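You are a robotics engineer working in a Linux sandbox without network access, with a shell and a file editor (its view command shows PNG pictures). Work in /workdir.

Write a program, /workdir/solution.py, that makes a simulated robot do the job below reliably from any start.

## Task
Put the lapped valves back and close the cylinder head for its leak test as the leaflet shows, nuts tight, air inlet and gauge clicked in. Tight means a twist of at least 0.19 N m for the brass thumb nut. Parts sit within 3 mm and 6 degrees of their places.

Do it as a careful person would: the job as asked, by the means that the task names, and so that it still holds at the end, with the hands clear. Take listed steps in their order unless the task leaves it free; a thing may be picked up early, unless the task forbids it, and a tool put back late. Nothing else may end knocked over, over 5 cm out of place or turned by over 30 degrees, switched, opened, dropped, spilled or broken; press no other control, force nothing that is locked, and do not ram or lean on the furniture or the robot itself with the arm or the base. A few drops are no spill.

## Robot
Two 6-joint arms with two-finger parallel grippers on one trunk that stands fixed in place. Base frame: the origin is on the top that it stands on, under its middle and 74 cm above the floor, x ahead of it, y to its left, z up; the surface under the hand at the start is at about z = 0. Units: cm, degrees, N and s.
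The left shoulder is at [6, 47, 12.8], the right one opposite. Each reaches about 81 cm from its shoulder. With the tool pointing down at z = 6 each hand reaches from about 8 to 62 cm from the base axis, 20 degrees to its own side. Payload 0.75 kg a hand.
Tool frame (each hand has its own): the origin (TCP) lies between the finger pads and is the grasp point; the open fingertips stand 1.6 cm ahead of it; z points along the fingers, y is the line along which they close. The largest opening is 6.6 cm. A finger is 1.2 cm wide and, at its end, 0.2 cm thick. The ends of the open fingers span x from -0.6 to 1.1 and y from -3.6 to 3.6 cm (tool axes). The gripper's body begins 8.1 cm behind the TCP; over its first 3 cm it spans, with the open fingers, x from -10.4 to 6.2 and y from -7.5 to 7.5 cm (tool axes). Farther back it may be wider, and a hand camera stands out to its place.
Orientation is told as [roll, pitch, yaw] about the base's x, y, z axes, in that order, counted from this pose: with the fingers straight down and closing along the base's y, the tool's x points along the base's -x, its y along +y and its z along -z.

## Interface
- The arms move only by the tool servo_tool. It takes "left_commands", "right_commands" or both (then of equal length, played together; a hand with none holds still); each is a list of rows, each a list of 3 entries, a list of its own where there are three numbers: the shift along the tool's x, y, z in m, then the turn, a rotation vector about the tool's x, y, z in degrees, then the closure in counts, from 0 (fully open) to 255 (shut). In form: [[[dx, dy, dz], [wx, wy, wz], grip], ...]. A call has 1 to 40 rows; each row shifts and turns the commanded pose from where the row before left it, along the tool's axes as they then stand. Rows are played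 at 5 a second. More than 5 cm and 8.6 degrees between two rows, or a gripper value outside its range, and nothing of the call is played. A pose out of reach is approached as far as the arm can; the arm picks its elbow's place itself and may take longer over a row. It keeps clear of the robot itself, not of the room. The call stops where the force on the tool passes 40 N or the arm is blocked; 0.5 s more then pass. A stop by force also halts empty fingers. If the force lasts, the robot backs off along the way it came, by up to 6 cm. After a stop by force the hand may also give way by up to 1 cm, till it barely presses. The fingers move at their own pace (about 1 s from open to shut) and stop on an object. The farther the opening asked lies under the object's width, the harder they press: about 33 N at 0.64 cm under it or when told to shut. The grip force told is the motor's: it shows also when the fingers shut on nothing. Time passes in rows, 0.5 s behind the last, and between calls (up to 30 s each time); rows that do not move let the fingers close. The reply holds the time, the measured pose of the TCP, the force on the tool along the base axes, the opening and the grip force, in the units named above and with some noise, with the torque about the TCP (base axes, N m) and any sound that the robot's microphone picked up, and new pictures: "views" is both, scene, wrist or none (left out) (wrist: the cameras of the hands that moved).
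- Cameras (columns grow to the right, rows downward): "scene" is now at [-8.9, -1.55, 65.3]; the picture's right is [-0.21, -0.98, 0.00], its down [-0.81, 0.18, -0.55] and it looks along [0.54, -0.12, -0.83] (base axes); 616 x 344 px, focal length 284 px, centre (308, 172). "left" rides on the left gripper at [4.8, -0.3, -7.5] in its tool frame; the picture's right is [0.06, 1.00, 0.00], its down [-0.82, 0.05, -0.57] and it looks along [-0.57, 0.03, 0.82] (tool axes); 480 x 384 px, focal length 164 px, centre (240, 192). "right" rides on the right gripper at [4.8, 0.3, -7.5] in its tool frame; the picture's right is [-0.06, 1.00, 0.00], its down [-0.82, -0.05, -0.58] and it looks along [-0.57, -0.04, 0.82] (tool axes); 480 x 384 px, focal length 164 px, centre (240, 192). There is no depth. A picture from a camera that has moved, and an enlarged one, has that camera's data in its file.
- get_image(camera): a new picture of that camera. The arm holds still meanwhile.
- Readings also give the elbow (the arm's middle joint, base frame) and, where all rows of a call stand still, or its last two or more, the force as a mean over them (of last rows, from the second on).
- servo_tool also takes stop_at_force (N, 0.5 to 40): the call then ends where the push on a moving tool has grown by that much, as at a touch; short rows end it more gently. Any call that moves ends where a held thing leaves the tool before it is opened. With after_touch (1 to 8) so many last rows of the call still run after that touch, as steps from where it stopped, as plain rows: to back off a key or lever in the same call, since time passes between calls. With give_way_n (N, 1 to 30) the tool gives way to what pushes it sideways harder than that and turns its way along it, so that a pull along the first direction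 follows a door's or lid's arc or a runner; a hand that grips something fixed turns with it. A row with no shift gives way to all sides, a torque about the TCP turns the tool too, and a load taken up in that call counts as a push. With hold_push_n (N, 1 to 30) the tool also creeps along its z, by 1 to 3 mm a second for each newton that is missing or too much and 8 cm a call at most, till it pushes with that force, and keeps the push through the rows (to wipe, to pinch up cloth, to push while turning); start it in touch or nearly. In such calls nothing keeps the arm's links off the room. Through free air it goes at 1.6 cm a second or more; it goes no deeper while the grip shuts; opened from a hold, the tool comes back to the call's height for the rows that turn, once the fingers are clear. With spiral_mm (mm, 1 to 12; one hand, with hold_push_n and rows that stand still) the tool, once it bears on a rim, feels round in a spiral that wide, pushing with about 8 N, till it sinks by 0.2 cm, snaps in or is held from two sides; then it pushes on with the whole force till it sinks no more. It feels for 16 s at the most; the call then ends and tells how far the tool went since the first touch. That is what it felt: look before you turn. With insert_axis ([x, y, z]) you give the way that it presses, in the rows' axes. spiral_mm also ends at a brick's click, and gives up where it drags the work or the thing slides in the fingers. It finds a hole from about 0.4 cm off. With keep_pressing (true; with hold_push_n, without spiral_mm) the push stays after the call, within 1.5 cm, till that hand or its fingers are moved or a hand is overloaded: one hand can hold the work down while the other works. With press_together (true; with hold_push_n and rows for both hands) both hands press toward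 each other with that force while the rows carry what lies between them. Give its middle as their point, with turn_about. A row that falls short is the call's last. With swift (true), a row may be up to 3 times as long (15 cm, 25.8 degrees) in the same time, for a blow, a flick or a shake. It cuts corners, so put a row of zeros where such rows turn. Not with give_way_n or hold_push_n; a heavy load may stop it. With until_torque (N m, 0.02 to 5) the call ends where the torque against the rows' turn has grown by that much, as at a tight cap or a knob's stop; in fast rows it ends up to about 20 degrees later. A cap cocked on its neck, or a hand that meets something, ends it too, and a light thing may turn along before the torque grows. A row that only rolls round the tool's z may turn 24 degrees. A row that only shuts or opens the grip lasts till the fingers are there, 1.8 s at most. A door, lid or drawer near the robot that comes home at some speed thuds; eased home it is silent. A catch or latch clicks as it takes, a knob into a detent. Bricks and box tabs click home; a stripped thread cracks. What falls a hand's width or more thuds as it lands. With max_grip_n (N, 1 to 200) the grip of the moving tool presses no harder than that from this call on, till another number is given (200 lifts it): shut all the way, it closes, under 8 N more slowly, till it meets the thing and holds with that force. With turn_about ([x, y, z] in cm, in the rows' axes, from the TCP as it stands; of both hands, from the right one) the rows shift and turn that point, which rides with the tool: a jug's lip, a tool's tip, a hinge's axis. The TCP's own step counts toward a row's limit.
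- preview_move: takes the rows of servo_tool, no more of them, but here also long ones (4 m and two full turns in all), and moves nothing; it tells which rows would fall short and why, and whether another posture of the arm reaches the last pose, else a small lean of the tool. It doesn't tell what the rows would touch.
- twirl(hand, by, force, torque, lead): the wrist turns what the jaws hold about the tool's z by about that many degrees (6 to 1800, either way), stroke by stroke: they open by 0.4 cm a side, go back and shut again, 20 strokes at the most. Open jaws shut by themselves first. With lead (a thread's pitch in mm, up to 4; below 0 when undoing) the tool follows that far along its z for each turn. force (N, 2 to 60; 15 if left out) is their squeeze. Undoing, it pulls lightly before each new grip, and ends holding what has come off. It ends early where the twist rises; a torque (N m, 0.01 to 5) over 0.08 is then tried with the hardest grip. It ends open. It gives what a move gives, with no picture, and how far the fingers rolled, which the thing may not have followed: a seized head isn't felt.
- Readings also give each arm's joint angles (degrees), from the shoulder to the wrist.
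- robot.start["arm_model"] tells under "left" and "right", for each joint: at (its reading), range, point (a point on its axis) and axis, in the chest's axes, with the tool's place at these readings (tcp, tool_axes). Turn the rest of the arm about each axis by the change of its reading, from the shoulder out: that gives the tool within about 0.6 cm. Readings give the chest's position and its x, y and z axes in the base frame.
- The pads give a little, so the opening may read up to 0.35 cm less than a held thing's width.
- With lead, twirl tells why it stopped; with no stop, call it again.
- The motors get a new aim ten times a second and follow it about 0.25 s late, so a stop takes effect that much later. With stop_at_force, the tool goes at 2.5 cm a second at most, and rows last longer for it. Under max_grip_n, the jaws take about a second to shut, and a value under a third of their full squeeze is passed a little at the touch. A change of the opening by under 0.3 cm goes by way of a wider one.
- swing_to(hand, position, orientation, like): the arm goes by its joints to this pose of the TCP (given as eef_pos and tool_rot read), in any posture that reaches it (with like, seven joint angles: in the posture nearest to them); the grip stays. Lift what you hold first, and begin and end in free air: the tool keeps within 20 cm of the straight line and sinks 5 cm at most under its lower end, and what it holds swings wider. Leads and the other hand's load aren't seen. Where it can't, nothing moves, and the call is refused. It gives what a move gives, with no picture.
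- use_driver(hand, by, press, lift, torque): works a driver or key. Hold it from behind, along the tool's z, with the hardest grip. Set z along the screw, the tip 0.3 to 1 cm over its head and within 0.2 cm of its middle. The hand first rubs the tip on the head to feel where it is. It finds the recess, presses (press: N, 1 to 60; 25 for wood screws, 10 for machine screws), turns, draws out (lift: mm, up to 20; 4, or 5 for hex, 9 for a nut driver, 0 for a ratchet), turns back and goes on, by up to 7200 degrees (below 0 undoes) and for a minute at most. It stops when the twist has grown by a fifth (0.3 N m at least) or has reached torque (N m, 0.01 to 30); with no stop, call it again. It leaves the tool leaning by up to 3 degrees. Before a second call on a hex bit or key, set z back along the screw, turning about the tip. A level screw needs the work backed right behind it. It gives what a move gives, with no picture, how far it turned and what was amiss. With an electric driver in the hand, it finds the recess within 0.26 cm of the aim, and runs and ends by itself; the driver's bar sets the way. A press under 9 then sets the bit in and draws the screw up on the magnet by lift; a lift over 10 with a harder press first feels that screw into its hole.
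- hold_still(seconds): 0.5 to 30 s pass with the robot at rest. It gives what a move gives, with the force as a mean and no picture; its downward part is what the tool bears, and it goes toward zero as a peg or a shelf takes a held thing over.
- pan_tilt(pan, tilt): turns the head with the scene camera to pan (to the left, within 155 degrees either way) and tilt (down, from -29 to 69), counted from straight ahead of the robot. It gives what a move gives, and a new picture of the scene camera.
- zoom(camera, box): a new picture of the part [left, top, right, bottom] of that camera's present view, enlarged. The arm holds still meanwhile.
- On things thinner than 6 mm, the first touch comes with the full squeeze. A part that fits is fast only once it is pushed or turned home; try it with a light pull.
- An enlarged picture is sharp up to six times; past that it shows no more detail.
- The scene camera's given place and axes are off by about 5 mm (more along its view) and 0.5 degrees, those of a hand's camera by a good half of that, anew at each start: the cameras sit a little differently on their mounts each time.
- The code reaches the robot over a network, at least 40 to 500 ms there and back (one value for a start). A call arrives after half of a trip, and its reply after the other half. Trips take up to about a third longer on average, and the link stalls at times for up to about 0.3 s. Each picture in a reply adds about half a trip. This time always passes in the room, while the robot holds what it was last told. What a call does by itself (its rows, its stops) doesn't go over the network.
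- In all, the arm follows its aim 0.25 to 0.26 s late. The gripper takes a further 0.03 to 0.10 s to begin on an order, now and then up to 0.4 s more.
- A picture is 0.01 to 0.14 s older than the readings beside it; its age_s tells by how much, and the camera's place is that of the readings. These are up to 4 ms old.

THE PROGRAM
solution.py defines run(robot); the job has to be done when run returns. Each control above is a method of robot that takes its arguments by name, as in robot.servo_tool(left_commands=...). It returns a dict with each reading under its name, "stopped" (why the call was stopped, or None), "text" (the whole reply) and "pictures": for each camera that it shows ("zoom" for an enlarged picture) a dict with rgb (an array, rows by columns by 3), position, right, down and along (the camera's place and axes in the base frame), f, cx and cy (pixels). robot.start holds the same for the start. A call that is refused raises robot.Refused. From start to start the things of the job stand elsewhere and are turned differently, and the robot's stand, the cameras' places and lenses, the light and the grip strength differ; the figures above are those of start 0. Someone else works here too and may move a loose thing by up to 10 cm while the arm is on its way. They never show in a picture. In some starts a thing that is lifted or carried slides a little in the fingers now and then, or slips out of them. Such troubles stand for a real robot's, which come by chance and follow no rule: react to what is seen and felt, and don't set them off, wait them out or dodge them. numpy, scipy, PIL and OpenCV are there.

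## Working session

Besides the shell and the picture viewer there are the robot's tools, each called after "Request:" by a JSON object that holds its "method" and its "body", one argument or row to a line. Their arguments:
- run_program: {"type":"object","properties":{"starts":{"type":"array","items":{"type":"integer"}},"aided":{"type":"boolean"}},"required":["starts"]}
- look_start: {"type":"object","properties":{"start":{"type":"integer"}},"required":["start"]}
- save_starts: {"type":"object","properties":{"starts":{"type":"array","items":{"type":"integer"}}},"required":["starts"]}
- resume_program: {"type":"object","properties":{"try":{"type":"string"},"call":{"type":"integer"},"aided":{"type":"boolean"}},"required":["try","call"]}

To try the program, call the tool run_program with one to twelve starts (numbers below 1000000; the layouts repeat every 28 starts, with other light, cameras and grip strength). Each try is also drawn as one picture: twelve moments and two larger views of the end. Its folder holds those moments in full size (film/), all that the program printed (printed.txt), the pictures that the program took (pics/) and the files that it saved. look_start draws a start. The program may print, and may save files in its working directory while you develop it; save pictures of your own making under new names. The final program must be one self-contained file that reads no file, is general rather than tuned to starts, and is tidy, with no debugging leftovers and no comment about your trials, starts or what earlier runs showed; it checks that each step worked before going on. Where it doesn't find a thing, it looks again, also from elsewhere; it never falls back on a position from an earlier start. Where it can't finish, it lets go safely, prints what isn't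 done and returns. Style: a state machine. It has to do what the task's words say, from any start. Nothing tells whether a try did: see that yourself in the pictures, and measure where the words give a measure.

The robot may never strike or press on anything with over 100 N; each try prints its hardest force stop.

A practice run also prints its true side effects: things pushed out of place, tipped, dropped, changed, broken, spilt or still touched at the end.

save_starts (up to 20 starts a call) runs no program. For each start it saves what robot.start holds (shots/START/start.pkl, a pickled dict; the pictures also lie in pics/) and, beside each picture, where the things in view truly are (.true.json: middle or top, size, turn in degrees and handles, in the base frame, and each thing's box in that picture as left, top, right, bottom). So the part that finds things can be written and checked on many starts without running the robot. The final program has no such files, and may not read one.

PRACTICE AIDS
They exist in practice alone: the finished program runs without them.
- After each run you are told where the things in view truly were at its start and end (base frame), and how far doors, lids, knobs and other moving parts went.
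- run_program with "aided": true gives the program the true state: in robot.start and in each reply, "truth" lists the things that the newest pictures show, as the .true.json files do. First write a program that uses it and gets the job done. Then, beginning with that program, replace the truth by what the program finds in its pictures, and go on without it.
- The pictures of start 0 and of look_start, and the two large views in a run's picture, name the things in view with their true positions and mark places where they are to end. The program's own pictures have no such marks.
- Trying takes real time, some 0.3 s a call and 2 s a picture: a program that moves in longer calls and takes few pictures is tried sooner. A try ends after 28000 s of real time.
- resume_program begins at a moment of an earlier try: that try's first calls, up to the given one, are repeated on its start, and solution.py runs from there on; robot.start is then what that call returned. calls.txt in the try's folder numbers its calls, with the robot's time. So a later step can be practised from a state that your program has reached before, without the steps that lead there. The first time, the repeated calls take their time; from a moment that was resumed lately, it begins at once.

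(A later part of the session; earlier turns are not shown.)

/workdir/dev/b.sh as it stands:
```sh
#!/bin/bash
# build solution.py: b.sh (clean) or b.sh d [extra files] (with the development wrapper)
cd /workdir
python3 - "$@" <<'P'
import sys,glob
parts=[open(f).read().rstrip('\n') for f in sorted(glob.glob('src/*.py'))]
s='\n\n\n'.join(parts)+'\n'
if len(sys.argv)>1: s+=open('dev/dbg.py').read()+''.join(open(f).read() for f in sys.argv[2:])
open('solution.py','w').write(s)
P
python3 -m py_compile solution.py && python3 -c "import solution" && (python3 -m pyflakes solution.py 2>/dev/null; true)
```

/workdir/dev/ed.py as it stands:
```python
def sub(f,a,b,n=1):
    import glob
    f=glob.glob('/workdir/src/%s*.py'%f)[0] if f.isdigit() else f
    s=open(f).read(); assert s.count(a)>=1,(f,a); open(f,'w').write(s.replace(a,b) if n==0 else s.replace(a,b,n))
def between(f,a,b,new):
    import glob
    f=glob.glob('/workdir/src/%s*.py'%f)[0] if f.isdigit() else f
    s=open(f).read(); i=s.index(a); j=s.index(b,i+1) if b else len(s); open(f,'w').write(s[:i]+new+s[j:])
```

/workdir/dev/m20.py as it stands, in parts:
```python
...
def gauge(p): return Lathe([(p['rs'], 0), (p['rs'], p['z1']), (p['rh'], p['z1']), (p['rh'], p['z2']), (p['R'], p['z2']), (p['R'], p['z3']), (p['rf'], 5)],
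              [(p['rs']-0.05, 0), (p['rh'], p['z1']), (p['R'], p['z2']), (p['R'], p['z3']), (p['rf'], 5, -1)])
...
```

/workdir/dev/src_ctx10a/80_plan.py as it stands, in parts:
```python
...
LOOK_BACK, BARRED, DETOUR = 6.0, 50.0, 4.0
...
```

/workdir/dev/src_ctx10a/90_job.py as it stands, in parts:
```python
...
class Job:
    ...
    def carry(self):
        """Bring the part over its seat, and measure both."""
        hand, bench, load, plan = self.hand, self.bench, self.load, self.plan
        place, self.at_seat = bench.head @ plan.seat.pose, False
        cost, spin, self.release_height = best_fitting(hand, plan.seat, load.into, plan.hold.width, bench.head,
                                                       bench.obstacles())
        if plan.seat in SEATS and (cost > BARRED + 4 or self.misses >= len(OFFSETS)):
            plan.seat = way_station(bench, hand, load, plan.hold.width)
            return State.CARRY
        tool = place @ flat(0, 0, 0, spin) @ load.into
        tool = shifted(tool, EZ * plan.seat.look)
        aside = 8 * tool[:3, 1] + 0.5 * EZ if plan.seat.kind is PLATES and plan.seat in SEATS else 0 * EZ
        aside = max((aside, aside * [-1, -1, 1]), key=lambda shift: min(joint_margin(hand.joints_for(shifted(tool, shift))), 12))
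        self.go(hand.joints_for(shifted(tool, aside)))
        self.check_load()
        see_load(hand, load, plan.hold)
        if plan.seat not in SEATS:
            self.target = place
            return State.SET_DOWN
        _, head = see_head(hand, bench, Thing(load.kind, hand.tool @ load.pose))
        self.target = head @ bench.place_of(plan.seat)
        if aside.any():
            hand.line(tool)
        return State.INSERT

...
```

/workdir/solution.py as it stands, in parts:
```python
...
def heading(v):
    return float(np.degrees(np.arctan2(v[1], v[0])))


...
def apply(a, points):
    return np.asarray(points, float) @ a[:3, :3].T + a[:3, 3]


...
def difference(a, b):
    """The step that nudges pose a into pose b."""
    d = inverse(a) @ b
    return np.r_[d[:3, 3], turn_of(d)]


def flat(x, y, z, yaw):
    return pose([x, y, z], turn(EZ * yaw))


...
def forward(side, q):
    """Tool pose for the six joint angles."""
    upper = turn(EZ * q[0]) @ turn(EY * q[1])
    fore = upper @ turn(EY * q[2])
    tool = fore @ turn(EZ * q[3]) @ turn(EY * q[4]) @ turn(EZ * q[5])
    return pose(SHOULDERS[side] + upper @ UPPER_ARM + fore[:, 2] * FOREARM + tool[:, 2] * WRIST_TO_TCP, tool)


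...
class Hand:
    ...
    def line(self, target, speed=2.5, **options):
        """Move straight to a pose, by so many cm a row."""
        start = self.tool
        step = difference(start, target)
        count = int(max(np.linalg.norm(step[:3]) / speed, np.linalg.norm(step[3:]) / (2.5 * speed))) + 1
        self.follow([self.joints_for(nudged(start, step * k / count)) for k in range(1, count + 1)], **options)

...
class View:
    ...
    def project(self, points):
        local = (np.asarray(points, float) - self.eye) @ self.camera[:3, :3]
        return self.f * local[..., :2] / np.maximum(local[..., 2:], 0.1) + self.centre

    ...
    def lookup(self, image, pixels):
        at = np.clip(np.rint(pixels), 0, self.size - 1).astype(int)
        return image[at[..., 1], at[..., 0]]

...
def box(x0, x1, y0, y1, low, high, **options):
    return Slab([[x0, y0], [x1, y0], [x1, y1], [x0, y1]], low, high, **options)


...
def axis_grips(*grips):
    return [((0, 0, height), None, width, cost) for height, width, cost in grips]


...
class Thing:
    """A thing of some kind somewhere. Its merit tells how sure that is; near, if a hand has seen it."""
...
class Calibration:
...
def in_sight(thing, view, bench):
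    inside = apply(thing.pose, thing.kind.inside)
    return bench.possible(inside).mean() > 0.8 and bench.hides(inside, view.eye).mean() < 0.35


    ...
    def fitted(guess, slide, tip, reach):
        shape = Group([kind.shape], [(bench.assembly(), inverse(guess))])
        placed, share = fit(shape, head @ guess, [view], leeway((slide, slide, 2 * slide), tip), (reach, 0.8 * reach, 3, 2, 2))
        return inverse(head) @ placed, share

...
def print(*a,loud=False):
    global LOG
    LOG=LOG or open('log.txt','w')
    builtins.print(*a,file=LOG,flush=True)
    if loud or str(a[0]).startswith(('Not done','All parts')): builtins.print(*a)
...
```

```bash
cd /workdir/dev; python3 - <<'E'
from ed import *
sub('90','cost > BARRED + 4 or','cost > BARRED or')
E
cd ..; cat src/10_geometry.py src/30_edges.py src/35_shapes.py; awk 'length>125{print FILENAME": "FNR": "length}' src/*.py
```

```text
import collections
import enum
import functools
import itertools

import cv2
import numpy as np
from scipy import ndimage
from scipy.optimize import least_squares
from scipy.spatial.transform import Rotation

# --------------------------------------------------------------------------------------------
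# Geometry. Lengths are in cm, angles in degrees; a pose is a 4 x 4 matrix.
# --------------------------------------------------------------------------------------------

EX, EY, EZ = np.eye(3)
TOOL_DOWN = np.diag([-1.0, 1.0, -1.0])


def unit(v):
    v = np.asarray(v, float)
    return v / np.maximum(np.linalg.norm(v, axis=-1, keepdims=True), 1e-12)


def turn(vector):
    """Rotation matrix of a rotation vector."""
    return cv2.Rodrigues(np.radians(np.asarray(vector, float)))[0]


def turn_of(matrix):
    """Rotation vector of a rotation matrix."""
    return Rotation.from_matrix(matrix[:3, :3]).as_rotvec(degrees=True)


def turn_between(a, b):
    """Smallest rotation that takes direction a to direction b."""
    axis = np.cross(unit(a), unit(b))
    if np.linalg.norm(axis) < 1e-9:
        axis = np.cross(a, EX if abs(unit(a)[0]) < 0.9 else EY)
    return turn(unit(axis) * angle_between(a, b))


def angle_between(a, b):
    return float(np.degrees(np.arccos(np.clip(unit(a) @ unit(b), -1, 1))))


def wrap(angle):
    return (angle + 180.0) % 360.0 - 180.0


def heading(v):
    return float(np.degrees(np.arctan2(v[1], v[0])))


def level(angle):
    """Level direction with this heading."""
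    return np.array([np.cos(np.radians(angle)), np.sin(np.radians(angle)), 0.0])


def pose(position=(0, 0, 0), rotation=None):
    result = np.eye(4)
    result[:3, 3] = position
    if rotation is not None:
        result[:3, :3] = rotation
    return result


def inverse(a):
    return pose(-a[:3, :3].T @ a[:3, 3], a[:3, :3].T)


def apply(a, points):
    return np.asarray(points, float) @ a[:3, :3].T + a[:3, 3]


def shifted(a, shift):
    return pose(shift) @ a


def nudged(a, step):
    """The pose moved by step[:3] and turned by step[3:], both along its own axes."""
    return a @ pose(step[:3], turn(step[3:]))


def difference(a, b):
    """The step that nudges pose a into pose b."""
    d = inverse(a) @ b
    return np.r_[d[:3, 3], turn_of(d)]


def flat(x, y, z, yaw):
    return pose([x, y, z], turn(EZ * yaw))
# --------------------------------------------------------------------------------------------
# Pictures, and the fitting of a shape's edges to them
# --------------------------------------------------------------------------------------------


class View:
    """A picture with its camera's pose in the frame in which things are to be measured."""

    BINS = 8

    def __init__(self, picture, camera=None, hidden=None):
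        self.rgb = picture["rgb"]
        self.f = picture["f"]
        self.centre = np.array([picture["cx"], picture["cy"]]) - 0.5
        self.size = np.array(self.rgb.shape[1::-1])
        self.camera = camera_pose(picture) if camera is None else camera
        self.hidden = np.zeros(self.rgb.shape[:2], np.uint8) if hidden is None else hidden
        self.hidden[[0, 1, -2, -1]] = self.hidden[:, [0, 1, -2, -1]] = 1
        self.responses, self.tints = {}, {}

    def lab(self):
        return cv2.GaussianBlur(cv2.cvtColor(self.rgb.astype(np.float32) / 255, cv2.COLOR_RGB2Lab), (0, 0), 1.0)

    def slopes(self):
        """The colours' gradients to the right and downward."""
        return [cv2.Scharr(self.lab, -1, *way, scale=1 / 32) for way in ((1, 0), (0, 1))]

    def grain(self):
        energy = np.linalg.norm(np.hstack([slope[::3, ::3][self.hidden[::3, ::3] == 0] for slope in self.slopes]), axis=1)
        return max(float(np.percentile(np.r_[energy, 1.0], 30)), 0.1)

    @property
    def eye(self):
        return self.camera[:3, 3]

    def project(self, points):
        local = (np.asarray(points, float) - self.eye) @ self.camera[:3, :3]
        return self.f * local[..., :2] / np.maximum(local[..., 2:], 0.1) + self.centre

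    def rays(self, pixels):
        local = (np.asarray(pixels, float) - self.centre) / self.f
        return unit(np.concatenate([local, np.ones_like(local[..., :1])], -1) @ self.camera[:3, :3].T)

    def on_plane(self, pixels, z):
        rays = self.rays(pixels)
        return self.eye + rays * (z - self.eye[2]) / np.minimum(rays[..., 2:], -0.05)

    def scale_at(self, point):
        """Pixels per cm."""
        return self.f / max((point - self.eye) @ self.camera[:3, 2], 1.0)

    def cover(self, mask, points, margin):
        """Mark in a mask what lies behind the convex body with these corners."""
        hull = cv2.convexHull(np.round(self.project(points)).clip(-20000, 20000).astype(np.int32))
        cv2.fillConvexPoly(mask, hull, 1)
        cv2.polylines(mask, [hull], True, 1, 2 * int(margin) + 1)

    def hide(self, points, margin=3):
        self.cover(self.hidden, points, margin)

    def lookup(self, image, pixels):
        at = np.clip(np.rint(pixels), 0, self.size - 1).astype(int)
        return image[at[..., 1], at[..., 0]]

    def shows(self, pixels):
        return self.lookup(self.hidden, pixels) == 0

    def response(self, slack, step=1):
        """For each direction, and each step-th pixel, how well an edge within slack pixels has that normal."""
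        if (slack, step) not in self.responses:
            dx, dy = self.slopes
            xx, yy, xy = (np.einsum("ijk,ijk->ij", a, b) for a, b in ((dx, dx), (dy, dy), (dx, dy)))
            strength = (xx + yy) / (xx + yy + (4 * self.grain) ** 2) * (self.hidden == 0)
            normal = 0.5 * np.arctan2(2 * xy, xx - yy)
            disc, layers = cv2.getStructuringElement(cv2.MORPH_ELLIPSE, (2 * slack + 1, 2 * slack + 1)), []
            for k in range(self.BINS):
                layer = cv2.dilate(strength * cv2.pow(np.cos(normal - np.pi * k / self.BINS), 16), disc)
                layer -= cv2.blur(layer, (8 * slack + 17,) * 2)
                layers.append(layer[::step, ::step] * (self.hidden[::step, ::step] == 0))
            self.responses[slack, step] = np.array(layers)
        return self.responses[slack, step]

    def find_edges(self, pixels, normals, signs, reach):
        """Offset of the likeliest edge along each normal, and its weight from 0 to 1."""
        steps = np.arange(-np.ceil(reach) - 1, np.ceil(reach) + 1.1, dtype=np.float32)
        at = (pixels[:, None] + steps[None, :, None] * normals[:, None]).astype(np.float32)
        dx, dy = (cv2.remap(d, at[..., 0], at[..., 1], cv2.INTER_LINEAR) for d in self.slopes)
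        across = dx * normals[:, None, :1] + dy * normals[:, None, 1:]
        power = (across ** 2).sum(-1)
        height = np.sqrt(power)
        quality = (power / ((dx ** 2 + dy ** 2).sum(-1) + 1e-9)) ** 4 * power / (power + (4 * self.grain) ** 2)
        quality *= (across[..., 0] * signs[:, None] >= 0) * self.shows(at)
        peak = (height[:, 1:-1] >= height[:, :-2]) & (height[:, 1:-1] > height[:, 2:])
        merit = (quality * height ** 0.3 * np.exp(-(steps / reach) ** 2))[:, 1:-1] * peak
        row, best = np.arange(len(pixels)), merit.argmax(1) + 1
        before, top, after = height[row, best - 1], height[row, best], height[row, best + 1]
        fraction = np.clip(0.5 * (after - before) / np.maximum(2 * top - before - after, 1e-6), -0.5, 0.5)
        return steps[best] + fraction, quality[row, best] * (merit.max(1) > 0)


def camera_pose(picture):
    axes = np.array([picture["right"], picture["down"], picture["along"]]).T
    return pose(picture["position"], Rotation.from_matrix(axes).as_matrix())


def outline(shape, placed, view):
    """The edges of a placed shape that the view can show: points, pixels, normals and signs."""
    points, tangents, signs = shape.edges(apply(inverse(placed), view.eye))
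    world = apply(placed, points)
    pixels = view.project(world)
    along = view.project(apply(placed, points + 0.01 * tangents)) - pixels
    keep = view.shows(pixels) & (np.linalg.norm(along, axis=1) > 1e-3 * view.scale_at(placed[:3, 3]))
    normals = unit(along[keep]) @ [[0.0, 1.0], [-1.0, 0.0]]
    return points[keep], pixels[keep], normals, signs[keep]


def edge_terms(shape, placed, view, reach):
    """Offsets of the picture's edges, their weights, and how a nudge of the shape moves them."""
    points, pixels, normals, signs = outline(shape, placed, view)
    if len(points) == 0:
        return np.zeros(0), np.zeros(0), np.zeros((0, 6))
    offsets, weights = view.find_edges(pixels, normals, signs, reach)
    to_camera = inverse(view.camera) @ placed
    local = apply(to_camera, points)
    depth = np.maximum(local[:, 2:], 0.1)
    slope = np.hstack([normals, -(normals * local[:, :2]).sum(1, keepdims=True) / depth]) * view.f / depth
    slope = slope @ to_camera[:3, :3]
    return offsets, weights, np.hstack([slope, np.radians(np.cross(points, slope))])


def leeway(shift, twist, frame=None):
    """Stiffness that holds a pose within these spreads along and about the axes of a frame on it."""
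    frame = pose() if frame is None else frame
    into = frame[:3, :3].T
    lever = into @ np.radians(np.cross(np.eye(3), frame[:3, 3])).T
    scaled = np.block([[into, lever], [np.zeros((3, 3)), into]])
    scaled /= np.r_[np.broadcast_to(shift, 3), np.broadcast_to(twist, 3)][:, None]
    return scaled.T @ scaled


def fit(shape, guess, views, stiffness, reaches=(8, 6, 4, 3, 2.5, 2, 2), expected=None):
    """Move the shape till its edges lie on those of the pictures.

    The stiffness ties it to the expected pose (by default the guess). Returns the pose and the
    share of edges that were found on it.
    """
    expected = guess if expected is None else expected
    placed, share = guess, 0.0
    for reach in reaches:
        terms = [edge_terms(shape, placed, view, reach) for view in views]
        offsets, weights, slopes = (np.concatenate(part) for part in zip(*terms))
        if len(offsets) < 12:
            return placed, 0.0
        pull, step = stiffness @ difference(placed, expected), np.zeros(6)
        independent = min(1.0, 25 * len(views) / len(offsets))
        for width in (0.6 * reach, 0.4 * reach, 0.3 * reach):
            misfit = offsets - slopes @ step
            trust = independent * weights / (1 + (misfit / width) ** 2) ** 2 / (0.3 + 0.5 * width ** 2)
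            step = np.linalg.solve(slopes.T @ (trust[:, None] * slopes) + stiffness, slopes.T @ (trust * offsets) + pull)
        placed = nudged(placed, step)
        share = float(np.mean(weights * np.exp(-((offsets - slopes @ step) / 1.5) ** 2)))
    return placed, share


def padded(maps, margin):
    """A map, or a pile of them, with a margin of nothing all round."""
    return np.pad(maps, [(0, 0)] * (maps.ndim - 2) + [(margin, margin)] * 2)


def sweep(shape, placed, view, radius, slack, count=1):
    """Slide the shape's outline over the picture; the best matches as (score, pose)."""
    _, pixels, normals, _ = outline(shape, placed, view)
    if len(pixels) < 12:
        return []
    pixels, normals = pixels[::len(pixels) // 160 + 1], normals[::len(normals) // 160 + 1]
    bins = np.rint(np.arctan2(normals[:, 1], normals[:, 0]) * View.BINS / np.pi).astype(int) % View.BINS
    radius, stride = int(radius), max(int(slack), 1)
    left, top = np.maximum(pixels.min(0).astype(int) - radius, 0)
    right, bottom = pixels.max(0).astype(int) + radius + 2
    response, span = padded(view.response(slack)[:, top:bottom, left:right], radius), 2 * radius + 1
    scores = sum(response[k, y:y + span:stride, x:x + span:stride]
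                 for (x, y), k in zip(np.rint(pixels - [left, top]).astype(int), bins)) / len(pixels)
    middle, found = pixels.mean(0), []
    for _ in range(count):
        y, x = np.unravel_index(scores.argmax(), scores.shape)
        swing = turn_between(view.rays(middle), view.rays(middle + np.array([x, y]) * stride - radius))
        found.append((float(scores[y, x]), pose(view.eye, swing) @ shifted(placed, -view.eye)))
        scores[max(y - 2, 0):y + 3, max(x - 2, 0):x + 3] = -1
    return found
# --------------------------------------------------------------------------------------------
# Shapes. edges(eye) gives points, tangents and signs (1: darker on the tangent's left, 0: either)
# of what an eye can see; blocks(points, eye) tells which points the shape hides from it.
# --------------------------------------------------------------------------------------------


def ring(centre, radius, sign=0, pitch=0.2):
    count = max(int(2 * np.pi * radius / pitch), 12)
    angles = (np.arange(count) + 0.5) * 2 * np.pi / count
    out = np.c_[np.cos(angles), np.sin(angles), np.zeros(count)]
    return np.asarray(centre) + radius * out, np.cross(EZ, out), np.full(count, sign)


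def stroke(a, b, sign=0, pitch=0.2, trim=0.0, count=None):
    a, b = np.asarray(a, float), np.asarray(b, float)
    way = unit(b - a)
    a, b = a + trim * way, b - trim * way
    count = count or max(int(np.linalg.norm(b - a) / pitch + 0.5), 1)
    return a + (b - a) * (np.arange(count)[:, None] + 0.5) / count, np.tile(way, (count, 1)), np.full(count, sign)


def joined(pieces):
    return tuple(np.concatenate(column) for column in zip(*pieces))


def chosen(piece, keep):
    return tuple(column[keep] for column in piece)


class Lathe:
    """A turned body: (radius, height) up its z axis, and the rims that show as (radius, height[, sign])."""

    def __init__(self, profile, rims, pitch=0.15):
        self.radii, self.heights = np.array(profile, float).T
        self.rims = joined([ring([0, 0, z], r, *sign, pitch=pitch) for r, z, *sign in rims])
        self.pitch = pitch

    def radius(self, z):
        return np.interp(z, self.heights, self.radii, left=-1, right=-1)

    def flanks(self, eye):
        out, pieces = max(np.hypot(eye[0], eye[1]), 1e-6), []
        for r0, z0, r1, z1 in zip(self.radii, self.heights, self.radii[1:], self.heights[1:]):
            if z1 - z0 < 0.12:
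                continue
            cosine = (r0 + (r1 - r0) / (z1 - z0) * (eye[2] - z0)) / out
            for side in (1, -1) if abs(cosine) < 0.95 else ():
                way = level(heading(eye) + side * np.degrees(np.arccos(cosine)))
                pieces.append(stroke(way * r0 + EZ * z0, way * r1 + EZ * z1, count=int((z1 - z0) / self.pitch) + 1))
        return pieces

    def edges(self, eye):
        piece = joined([self.rims] + self.flanks(eye))
        return chosen(piece, ~self.blocks(piece[0], eye))

    def blocks(self, points, eye, skin=0.025):
        way = eye - points
        levels = np.r_[self.heights[:-1] + skin, self.heights[1:] - skin]
        nearest = -(points[:, :2] * way[:, :2]).sum(1) / np.maximum((way[:, :2] ** 2).sum(1), 1e-9)
        rise = np.where(np.abs(way[:, 2:]) < 1e-6, 1e-6, way[:, 2:])
        t = np.c_[(levels - points[:, 2:]) / rise, nearest]
        at = points[:, None] + t[..., None] * way[:, None]
        radius = np.minimum(self.radius(at[..., 2] - 0.9 * skin), self.radius(at[..., 2] + 0.9 * skin))
        return ((np.hypot(at[..., 0], at[..., 1]) < radius - skin) & (t > 0) & (t < 1)).any(1)

    def distance(self, points):
        """Distance of points from the body, below 0 inside."""
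        r, z = np.hypot(points[:, 0], points[:, 1])[:, None], points[:, 2:]
        wide = np.maximum(self.radii[:-1], self.radii[1:])[np.diff(self.heights) > 0.02]
        low, high = (h[np.diff(self.heights) > 0.02] for h in (self.heights[:-1], self.heights[1:]))
        return corner_distance(r - wide, np.maximum(low - z, z - high)).min(1)

    def hulls(self):
        """Corners of convex bodies that together make up this one."""
        angles = np.arange(12) * np.pi / 6
        hoops = [np.c_[r * np.cos(angles), r * np.sin(angles), np.full(12, z)] for r, z in zip(self.radii, self.heights)]
        return [np.vstack(pair) for pair in zip(hoops, hoops[1:])]


def corner_distance(a, b):
    """Distance from the region where both distances are below 0."""
    return np.hypot(np.maximum(a, 0), np.maximum(b, 0)) + np.minimum(np.maximum(a, b), 0)


class Slab:
    """A convex outline (counterclockwise) between two heights, with round holes (x, y, radius)."""

    def __init__(self, corners, low, high, holes=(), trim=0.0, pitch=0.3, hole_sign=0):
        self.corners, self.low, self.high, self.holes = np.array(corners, float), low, high, holes
        ends = np.roll(self.corners, -1, 0)
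        self.outward = unit(ends - self.corners) @ [[0.0, -1.0], [1.0, 0.0]]
        self.limits = (self.outward * self.corners).sum(1)
        self.top, self.bottom = (
            joined([stroke([*a, z], [*b, z], pitch=pitch, trim=trim) for a, b in zip(self.corners, ends)])
            for z in (high, low))
        self.top = joined([self.top] + [ring([x, y, high], r, hole_sign, 0.7 * pitch) for x, y, r in holes])

    def edges(self, eye):
        points, tangents, _ = self.bottom
        way = unit(eye - points)
        walls = (np.cross(tangents, EZ) * way).sum(1) * (self.high - self.low)
        return joined([self.top, chosen(self.bottom, walls > 0.12)])

    def across(self, points):
        distance = (points[..., :2] @ self.outward.T - self.limits).max(-1)
        for x, y, r in self.holes:
            distance = np.maximum(distance, r - np.hypot(points[..., 0] - x, points[..., 1] - y))
        return distance

    def blocks(self, points, eye, skin=0.025):
        way = eye - points
        rise = np.where(np.abs(way[:, 2:]) < 1e-6, 1e-6, way[:, 2:])
        t = (np.linspace(self.low + skin, self.high, 2 + int(self.high - self.low)) - points[:, 2:]) / rise
        return ((self.across(points[:, None] + t[..., None] * way[:, None]) < -skin) & (t > 1e-4) & (t < 1)).any(1)

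    def distance(self, points):
        return corner_distance(self.across(points), np.maximum(self.low - points[:, 2], points[:, 2] - self.high))

    def hulls(self):
        return [np.vstack([np.c_[self.corners, np.full(len(self.corners), z)] for z in (self.low, self.high)])]


def box(x0, x1, y0, y1, low, high, **options):
    return Slab([[x0, y0], [x1, y0], [x1, y1], [x0, y1]], low, high, **options)


class Lines:
    """Edges that hide nothing."""

    def __init__(self, pieces):
        self.piece = joined(pieces)

    def edges(self, eye):
        return self.piece

    def blocks(self, points, eye):
        return np.zeros(len(points), bool)

    def distance(self, points):
        return np.full(len(points), np.inf)

    def hulls(self):
        return []


class Group:
    """Shapes, each with its pose, that hide one another. The screens hide but show no edges."""

    def __init__(self, members, screens=()):
        self.members = [m if isinstance(m, tuple) else (m, pose()) for m in members]
        self.bodies = self.members + [m if isinstance(m, tuple) else (m, pose()) for m in screens]
        self.into = [inverse(placed) for _, placed in self.bodies]

    def edges(self, eye):
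        pieces = []
        for (shape, placed), into in zip(self.members, self.into):
            points, tangents, signs = shape.edges(apply(into, eye))
            pieces.append((apply(placed, points), tangents @ placed[:3, :3].T, signs))
        piece = joined(pieces)
        return chosen(piece, ~self.blocks(piece[0], eye))

    def blocks(self, points, eye):
        return np.any([shape.blocks(apply(into, points), apply(into, eye))
                       for (shape, _), into in zip(self.bodies, self.into)], 0)

    def distance(self, points):
        return np.min([shape.distance(apply(into, points)) for (shape, _), into in zip(self.bodies, self.into)], 0)

    def hulls(self):
        return [apply(placed, hull) for shape, placed in self.bodies for hull in shape.hulls()]
src/20_arm.py: 77: 131
src/40_models.py: 27: 129
src/40_models.py: 66: 128
src/55_bench.py: 87: 129
src/55_bench.py: 111: 126
src/70_find.py: 52: 133
src/70_find.py: 126: 127
src/70_find.py: 129: 129
src/70_find.py: 152: 128
src/70_find.py: 182: 127
src/75_close.py: 150: 132
src/75_close.py: 165: 127
src/90_job.py: 224: 129
src/90_job.py: 397: 127
```

```bash
cd /workdir; awk 'length>122{print FILENAME":"FNR": "$0}' src/*.py; dev/b.sh; python3 - <<'E'
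import ast,re,collections
s=open('/workdir/solution.py').read(); t=ast.parse(s)
names=set()
for n in ast.walk(t):
    if isinstance(n,(ast.FunctionDef,ast.ClassDef)): names.add(n.name)
    if isinstance(n,ast.Attribute) and isinstance(n.ctx,ast.Store): names.add(n.attr)
for n in t.body:
    if isinstance(n,ast.Assign):
        for x in ast.walk(n):
            if isinstance(x,ast.Name) and isinstance(x.ctx,ast.Store): names.add(x.id)
print([n for n in names if len(re.findall(r'\b'+n+r'\b',s))<2])
E
```

```text
src/20_arm.py:77:         self.doubt = np.array([np.diag([0.2 * load, 0.5 * width, width]) ** 2 for load, width in zip(self.LOADED, self.LAG[:, 1])])
src/20_arm.py:164:             missed = np.linalg.norm(difference(forward(self.side, self.q), forward(self.side, command - self.lag[:, 0]))[:3])
src/20_arm.py:196:             self.run_up = np.where(going, self.run_up * (self.way == np.sign(q - before)) + np.abs(q - before), self.run_up)
src/40_models.py:27:                  box(-8.4, 9.4, 1.4, 3.1, -3.1, -1.9), box(0, 8.8, -2.9, -2.0, -2.9, -2.0), box(-8.4, 0, -2.9, -1.9, -5.9, -5.0)]
src/40_models.py:66:                      + [box(x - 1, x + 1, y - 0.75, y + 0.75, 0.6, 2.6, pitch=1.5) for x in (-9, 0, 9) for y in (-4.4, 0, 4.4)])
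src/50_kinds.py:40:         self.patches = [(points, several, tints) for tints, points in (colour if several else {colour: self.inside}).items()]
src/50_kinds.py:104: INLETS = Kind("air inlet", INLET, INLET_FACES, {0: 1, 90: 1.2, 180: 0.8}, 1, axis_grips((2.4, 1.39, 0)), (0.7, 0.45, 0.25),
src/55_bench.py:87:         return np.any([solid.kind.shape.blocks(apply(solid.into, points), apply(solid.into, eye)) for solid in self.solids()], 0)
src/55_bench.py:111:         doubt = cv2.GaussianBlur(self.doubt * possible.reshape(self.doubt.shape), (0, 0), 2.5, borderType=cv2.BORDER_CONSTANT)
src/70_find.py:52:             differences.append(np.linalg.norm(view.lookup(view.lab, here[both]) - view.lookup(view.lab, there[both]), axis=1).mean())
src/70_find.py:123:         for thing in itertools.islice((t for t in things if kind in BOARDS or in_sight(t, view, bench)), 2 * kind.count + 4):
src/70_find.py:126:             stiffness = resting(thing, 1.0 if big else 0.6, 1.5 if big else 0.03, 6 if fallen and big or not straight else 0.3)
src/70_find.py:129:                 placed, share = max((placed, share), locate(kind.shape, [placed], [view], stiffness, 1.0, 2), key=lambda f: f[1])
src/70_find.py:152:         if room and thing.merit > least and view.lookup(taken, view.project(apply(thing.pose, thing.kind.inside))).mean() < 0.4:
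src/70_find.py:182:     bench.doubt *= np.where(ndimage.binary_erosion(covered, np.ones((3, 3)), border_value=1), 0.12, np.where(covered, 0.55, 1))
src/70_find.py:228:     view = mosaic([snapshot(hand, ring(spot, 12, pitch=3)[0])], (spot[0] - 19, spot[0] + 19, spot[1] - 19, spot[1] + 19), 0)
src/75_close.py:150:         if joint_margin(q) > 4 and all(obstacles.arm_clearance(hand, p, hand.gap + 1.5) > 0.3 for p in between(hand.q, q, 1.5)[1:]):
src/75_close.py:165:         placed, share = fit(shape, head @ guess, [view], leeway((slide, slide, 2 * slide), tip), (reach, 0.8 * reach, 3, 2, 2))
src/90_job.py:224:         aside = max((aside, aside * [-1, -1, 1]), key=lambda shift: min(joint_margin(hand.joints_for(shifted(tool, shift))), 12))
src/90_job.py:397:             bench.fitted.append(Thing(kind, place if kind.round else flat(*placed[:2, 3], place[2, 3], heading(placed[:, 0]))))
['choose', 'grasp', 'survey', 'release', 'search', 'go_round', 'finish', 'approach', 'screw', 'recover', 'tighten', 'insert', 'calibrate', 'verify']
```

```bash
cd /workdir; cp solution.py /tmp/before.py; cd dev; python3 - <<'E'
from ed import *
import glob
def brk(f,before,after):
    """break the line between two pieces, aligning with the innermost open bracket"""
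    p=glob.glob('/workdir/src/%s*.py'%f)[0]; s=open(p).read(); k=before+' '+after
    assert s.count(k)==1,(f,k,s.count(k))
    i=s.index(k)+len(before); line=s[s.rfind('\n',0,i)+1:i]; st=[]
    for j,c in enumerate(line):
        if c in '([{': st.append(j)
        elif c in ')]}' and st: st.pop()
    col=st[-1]+1 if st else len(line)-len(line.lstrip())
    open(p,'w').write(s[:i]+'\n'+' '*col+s[i+1:])
brk('20','width]) ** 2','for load, width')
brk('20','difference(forward(self.side, self.q),','forward(self.side, command')
brk('20','+ np.abs(q - before),','self.run_up)')
brk('40','-2.9, -2.0, -2.9, -2.0),','box(-8.4, 0,')
brk('40','2.6, pitch=1.5)','for x in (-9')
brk('50','[(points, several, tints)','for tints')
brk('50','180: 0.8}, 1,','axis_grips((2.4')
sub('50','(0.7, 0.45, 0.25),\n              (2.15','(0.7, 0.45, 0.25), (2.15')
brk('55','apply(solid.into, eye))','for solid')
brk('55','(0, 0), 2.5,','borderType')
brk('70','in_sight(t, view, bench)),','2 * kind.count')
brk('70','1.5 if big else 0.03,','6 if fallen')
brk('70','stiffness, 1.0, 2),','key=lambda f')
brk('70','border_value=1),','0.12,')
brk('70','pitch=3)[0])],','(spot[0] - 19')
brk('75','hand.gap + 1.5) > 0.3','for p in')
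brk('75','2 * slide), tip),','(reach, 0.8')
brk('90','aside * [-1, -1, 1]),','key=lambda')
E
cd ..; dev/b.sh; python3 - <<'E'
import ast
print(ast.dump(ast.parse(open('/tmp/before.py').read()))==ast.dump(ast.parse(open('/workdir/solution.py').read())))
E
cd dev; python3 - <<'E'
from ed import *
sub('70','''            differences.append(np.linalg.norm(view.lookup(view.lab, here[both]) - view.lookup(view.lab, there[both]), axis=1).mean())
''','''            change = view.lookup(view.lab, here[both]) - view.lookup(view.lab, there[both])
            differences.append(np.linalg.norm(change, axis=1).mean())
''')
sub('70','''        if room and thing.merit > least and view.lookup(taken, view.project(apply(thing.pose, thing.kind.inside))).mean() < 0.4:
''','''        shared = view.lookup(taken, view.project(apply(thing.pose, thing.kind.inside))).mean()
        if room and thing.merit > least and shared < 0.4:
''')
sub('90','''            bench.fitted.append(Thing(kind, place if kind.round else flat(*placed[:2, 3], place[2, 3], heading(placed[:, 0]))))
''','''            lying = place if kind.round else flat(*placed[:2, 3], place[2, 3], heading(placed[:, 0]))
            bench.fitted.append(Thing(kind, lying))
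''')
sub('10','import collections\n','''"""Closes a cylinder head for its leak test: valves, dowels, seal, test plate, thumb nuts, air inlet, gauge.

The parts are found by fitting their shapes to the edges in the pictures. Each arm is calibrated
against the head with its own camera. The state machine at the end (class Job) takes the parts
one by one, checks each step, and searches the bench for a part that was moved or has slipped out.
"""

import collections
''')
E
cd ..; dev/b.sh; awk 'length>122' solution.py; wc solution.py; grep -n -i "start [0-9]\|trial\|debug\|open(\|truth\|earlier" solution.py; rm -rf dev/src_ctx10b; cp -r src dev/src_ctx10b; cp solution.py dev/clean_ctx10b.py
```

```text
True
  2514  15454 126792 solution.py
```

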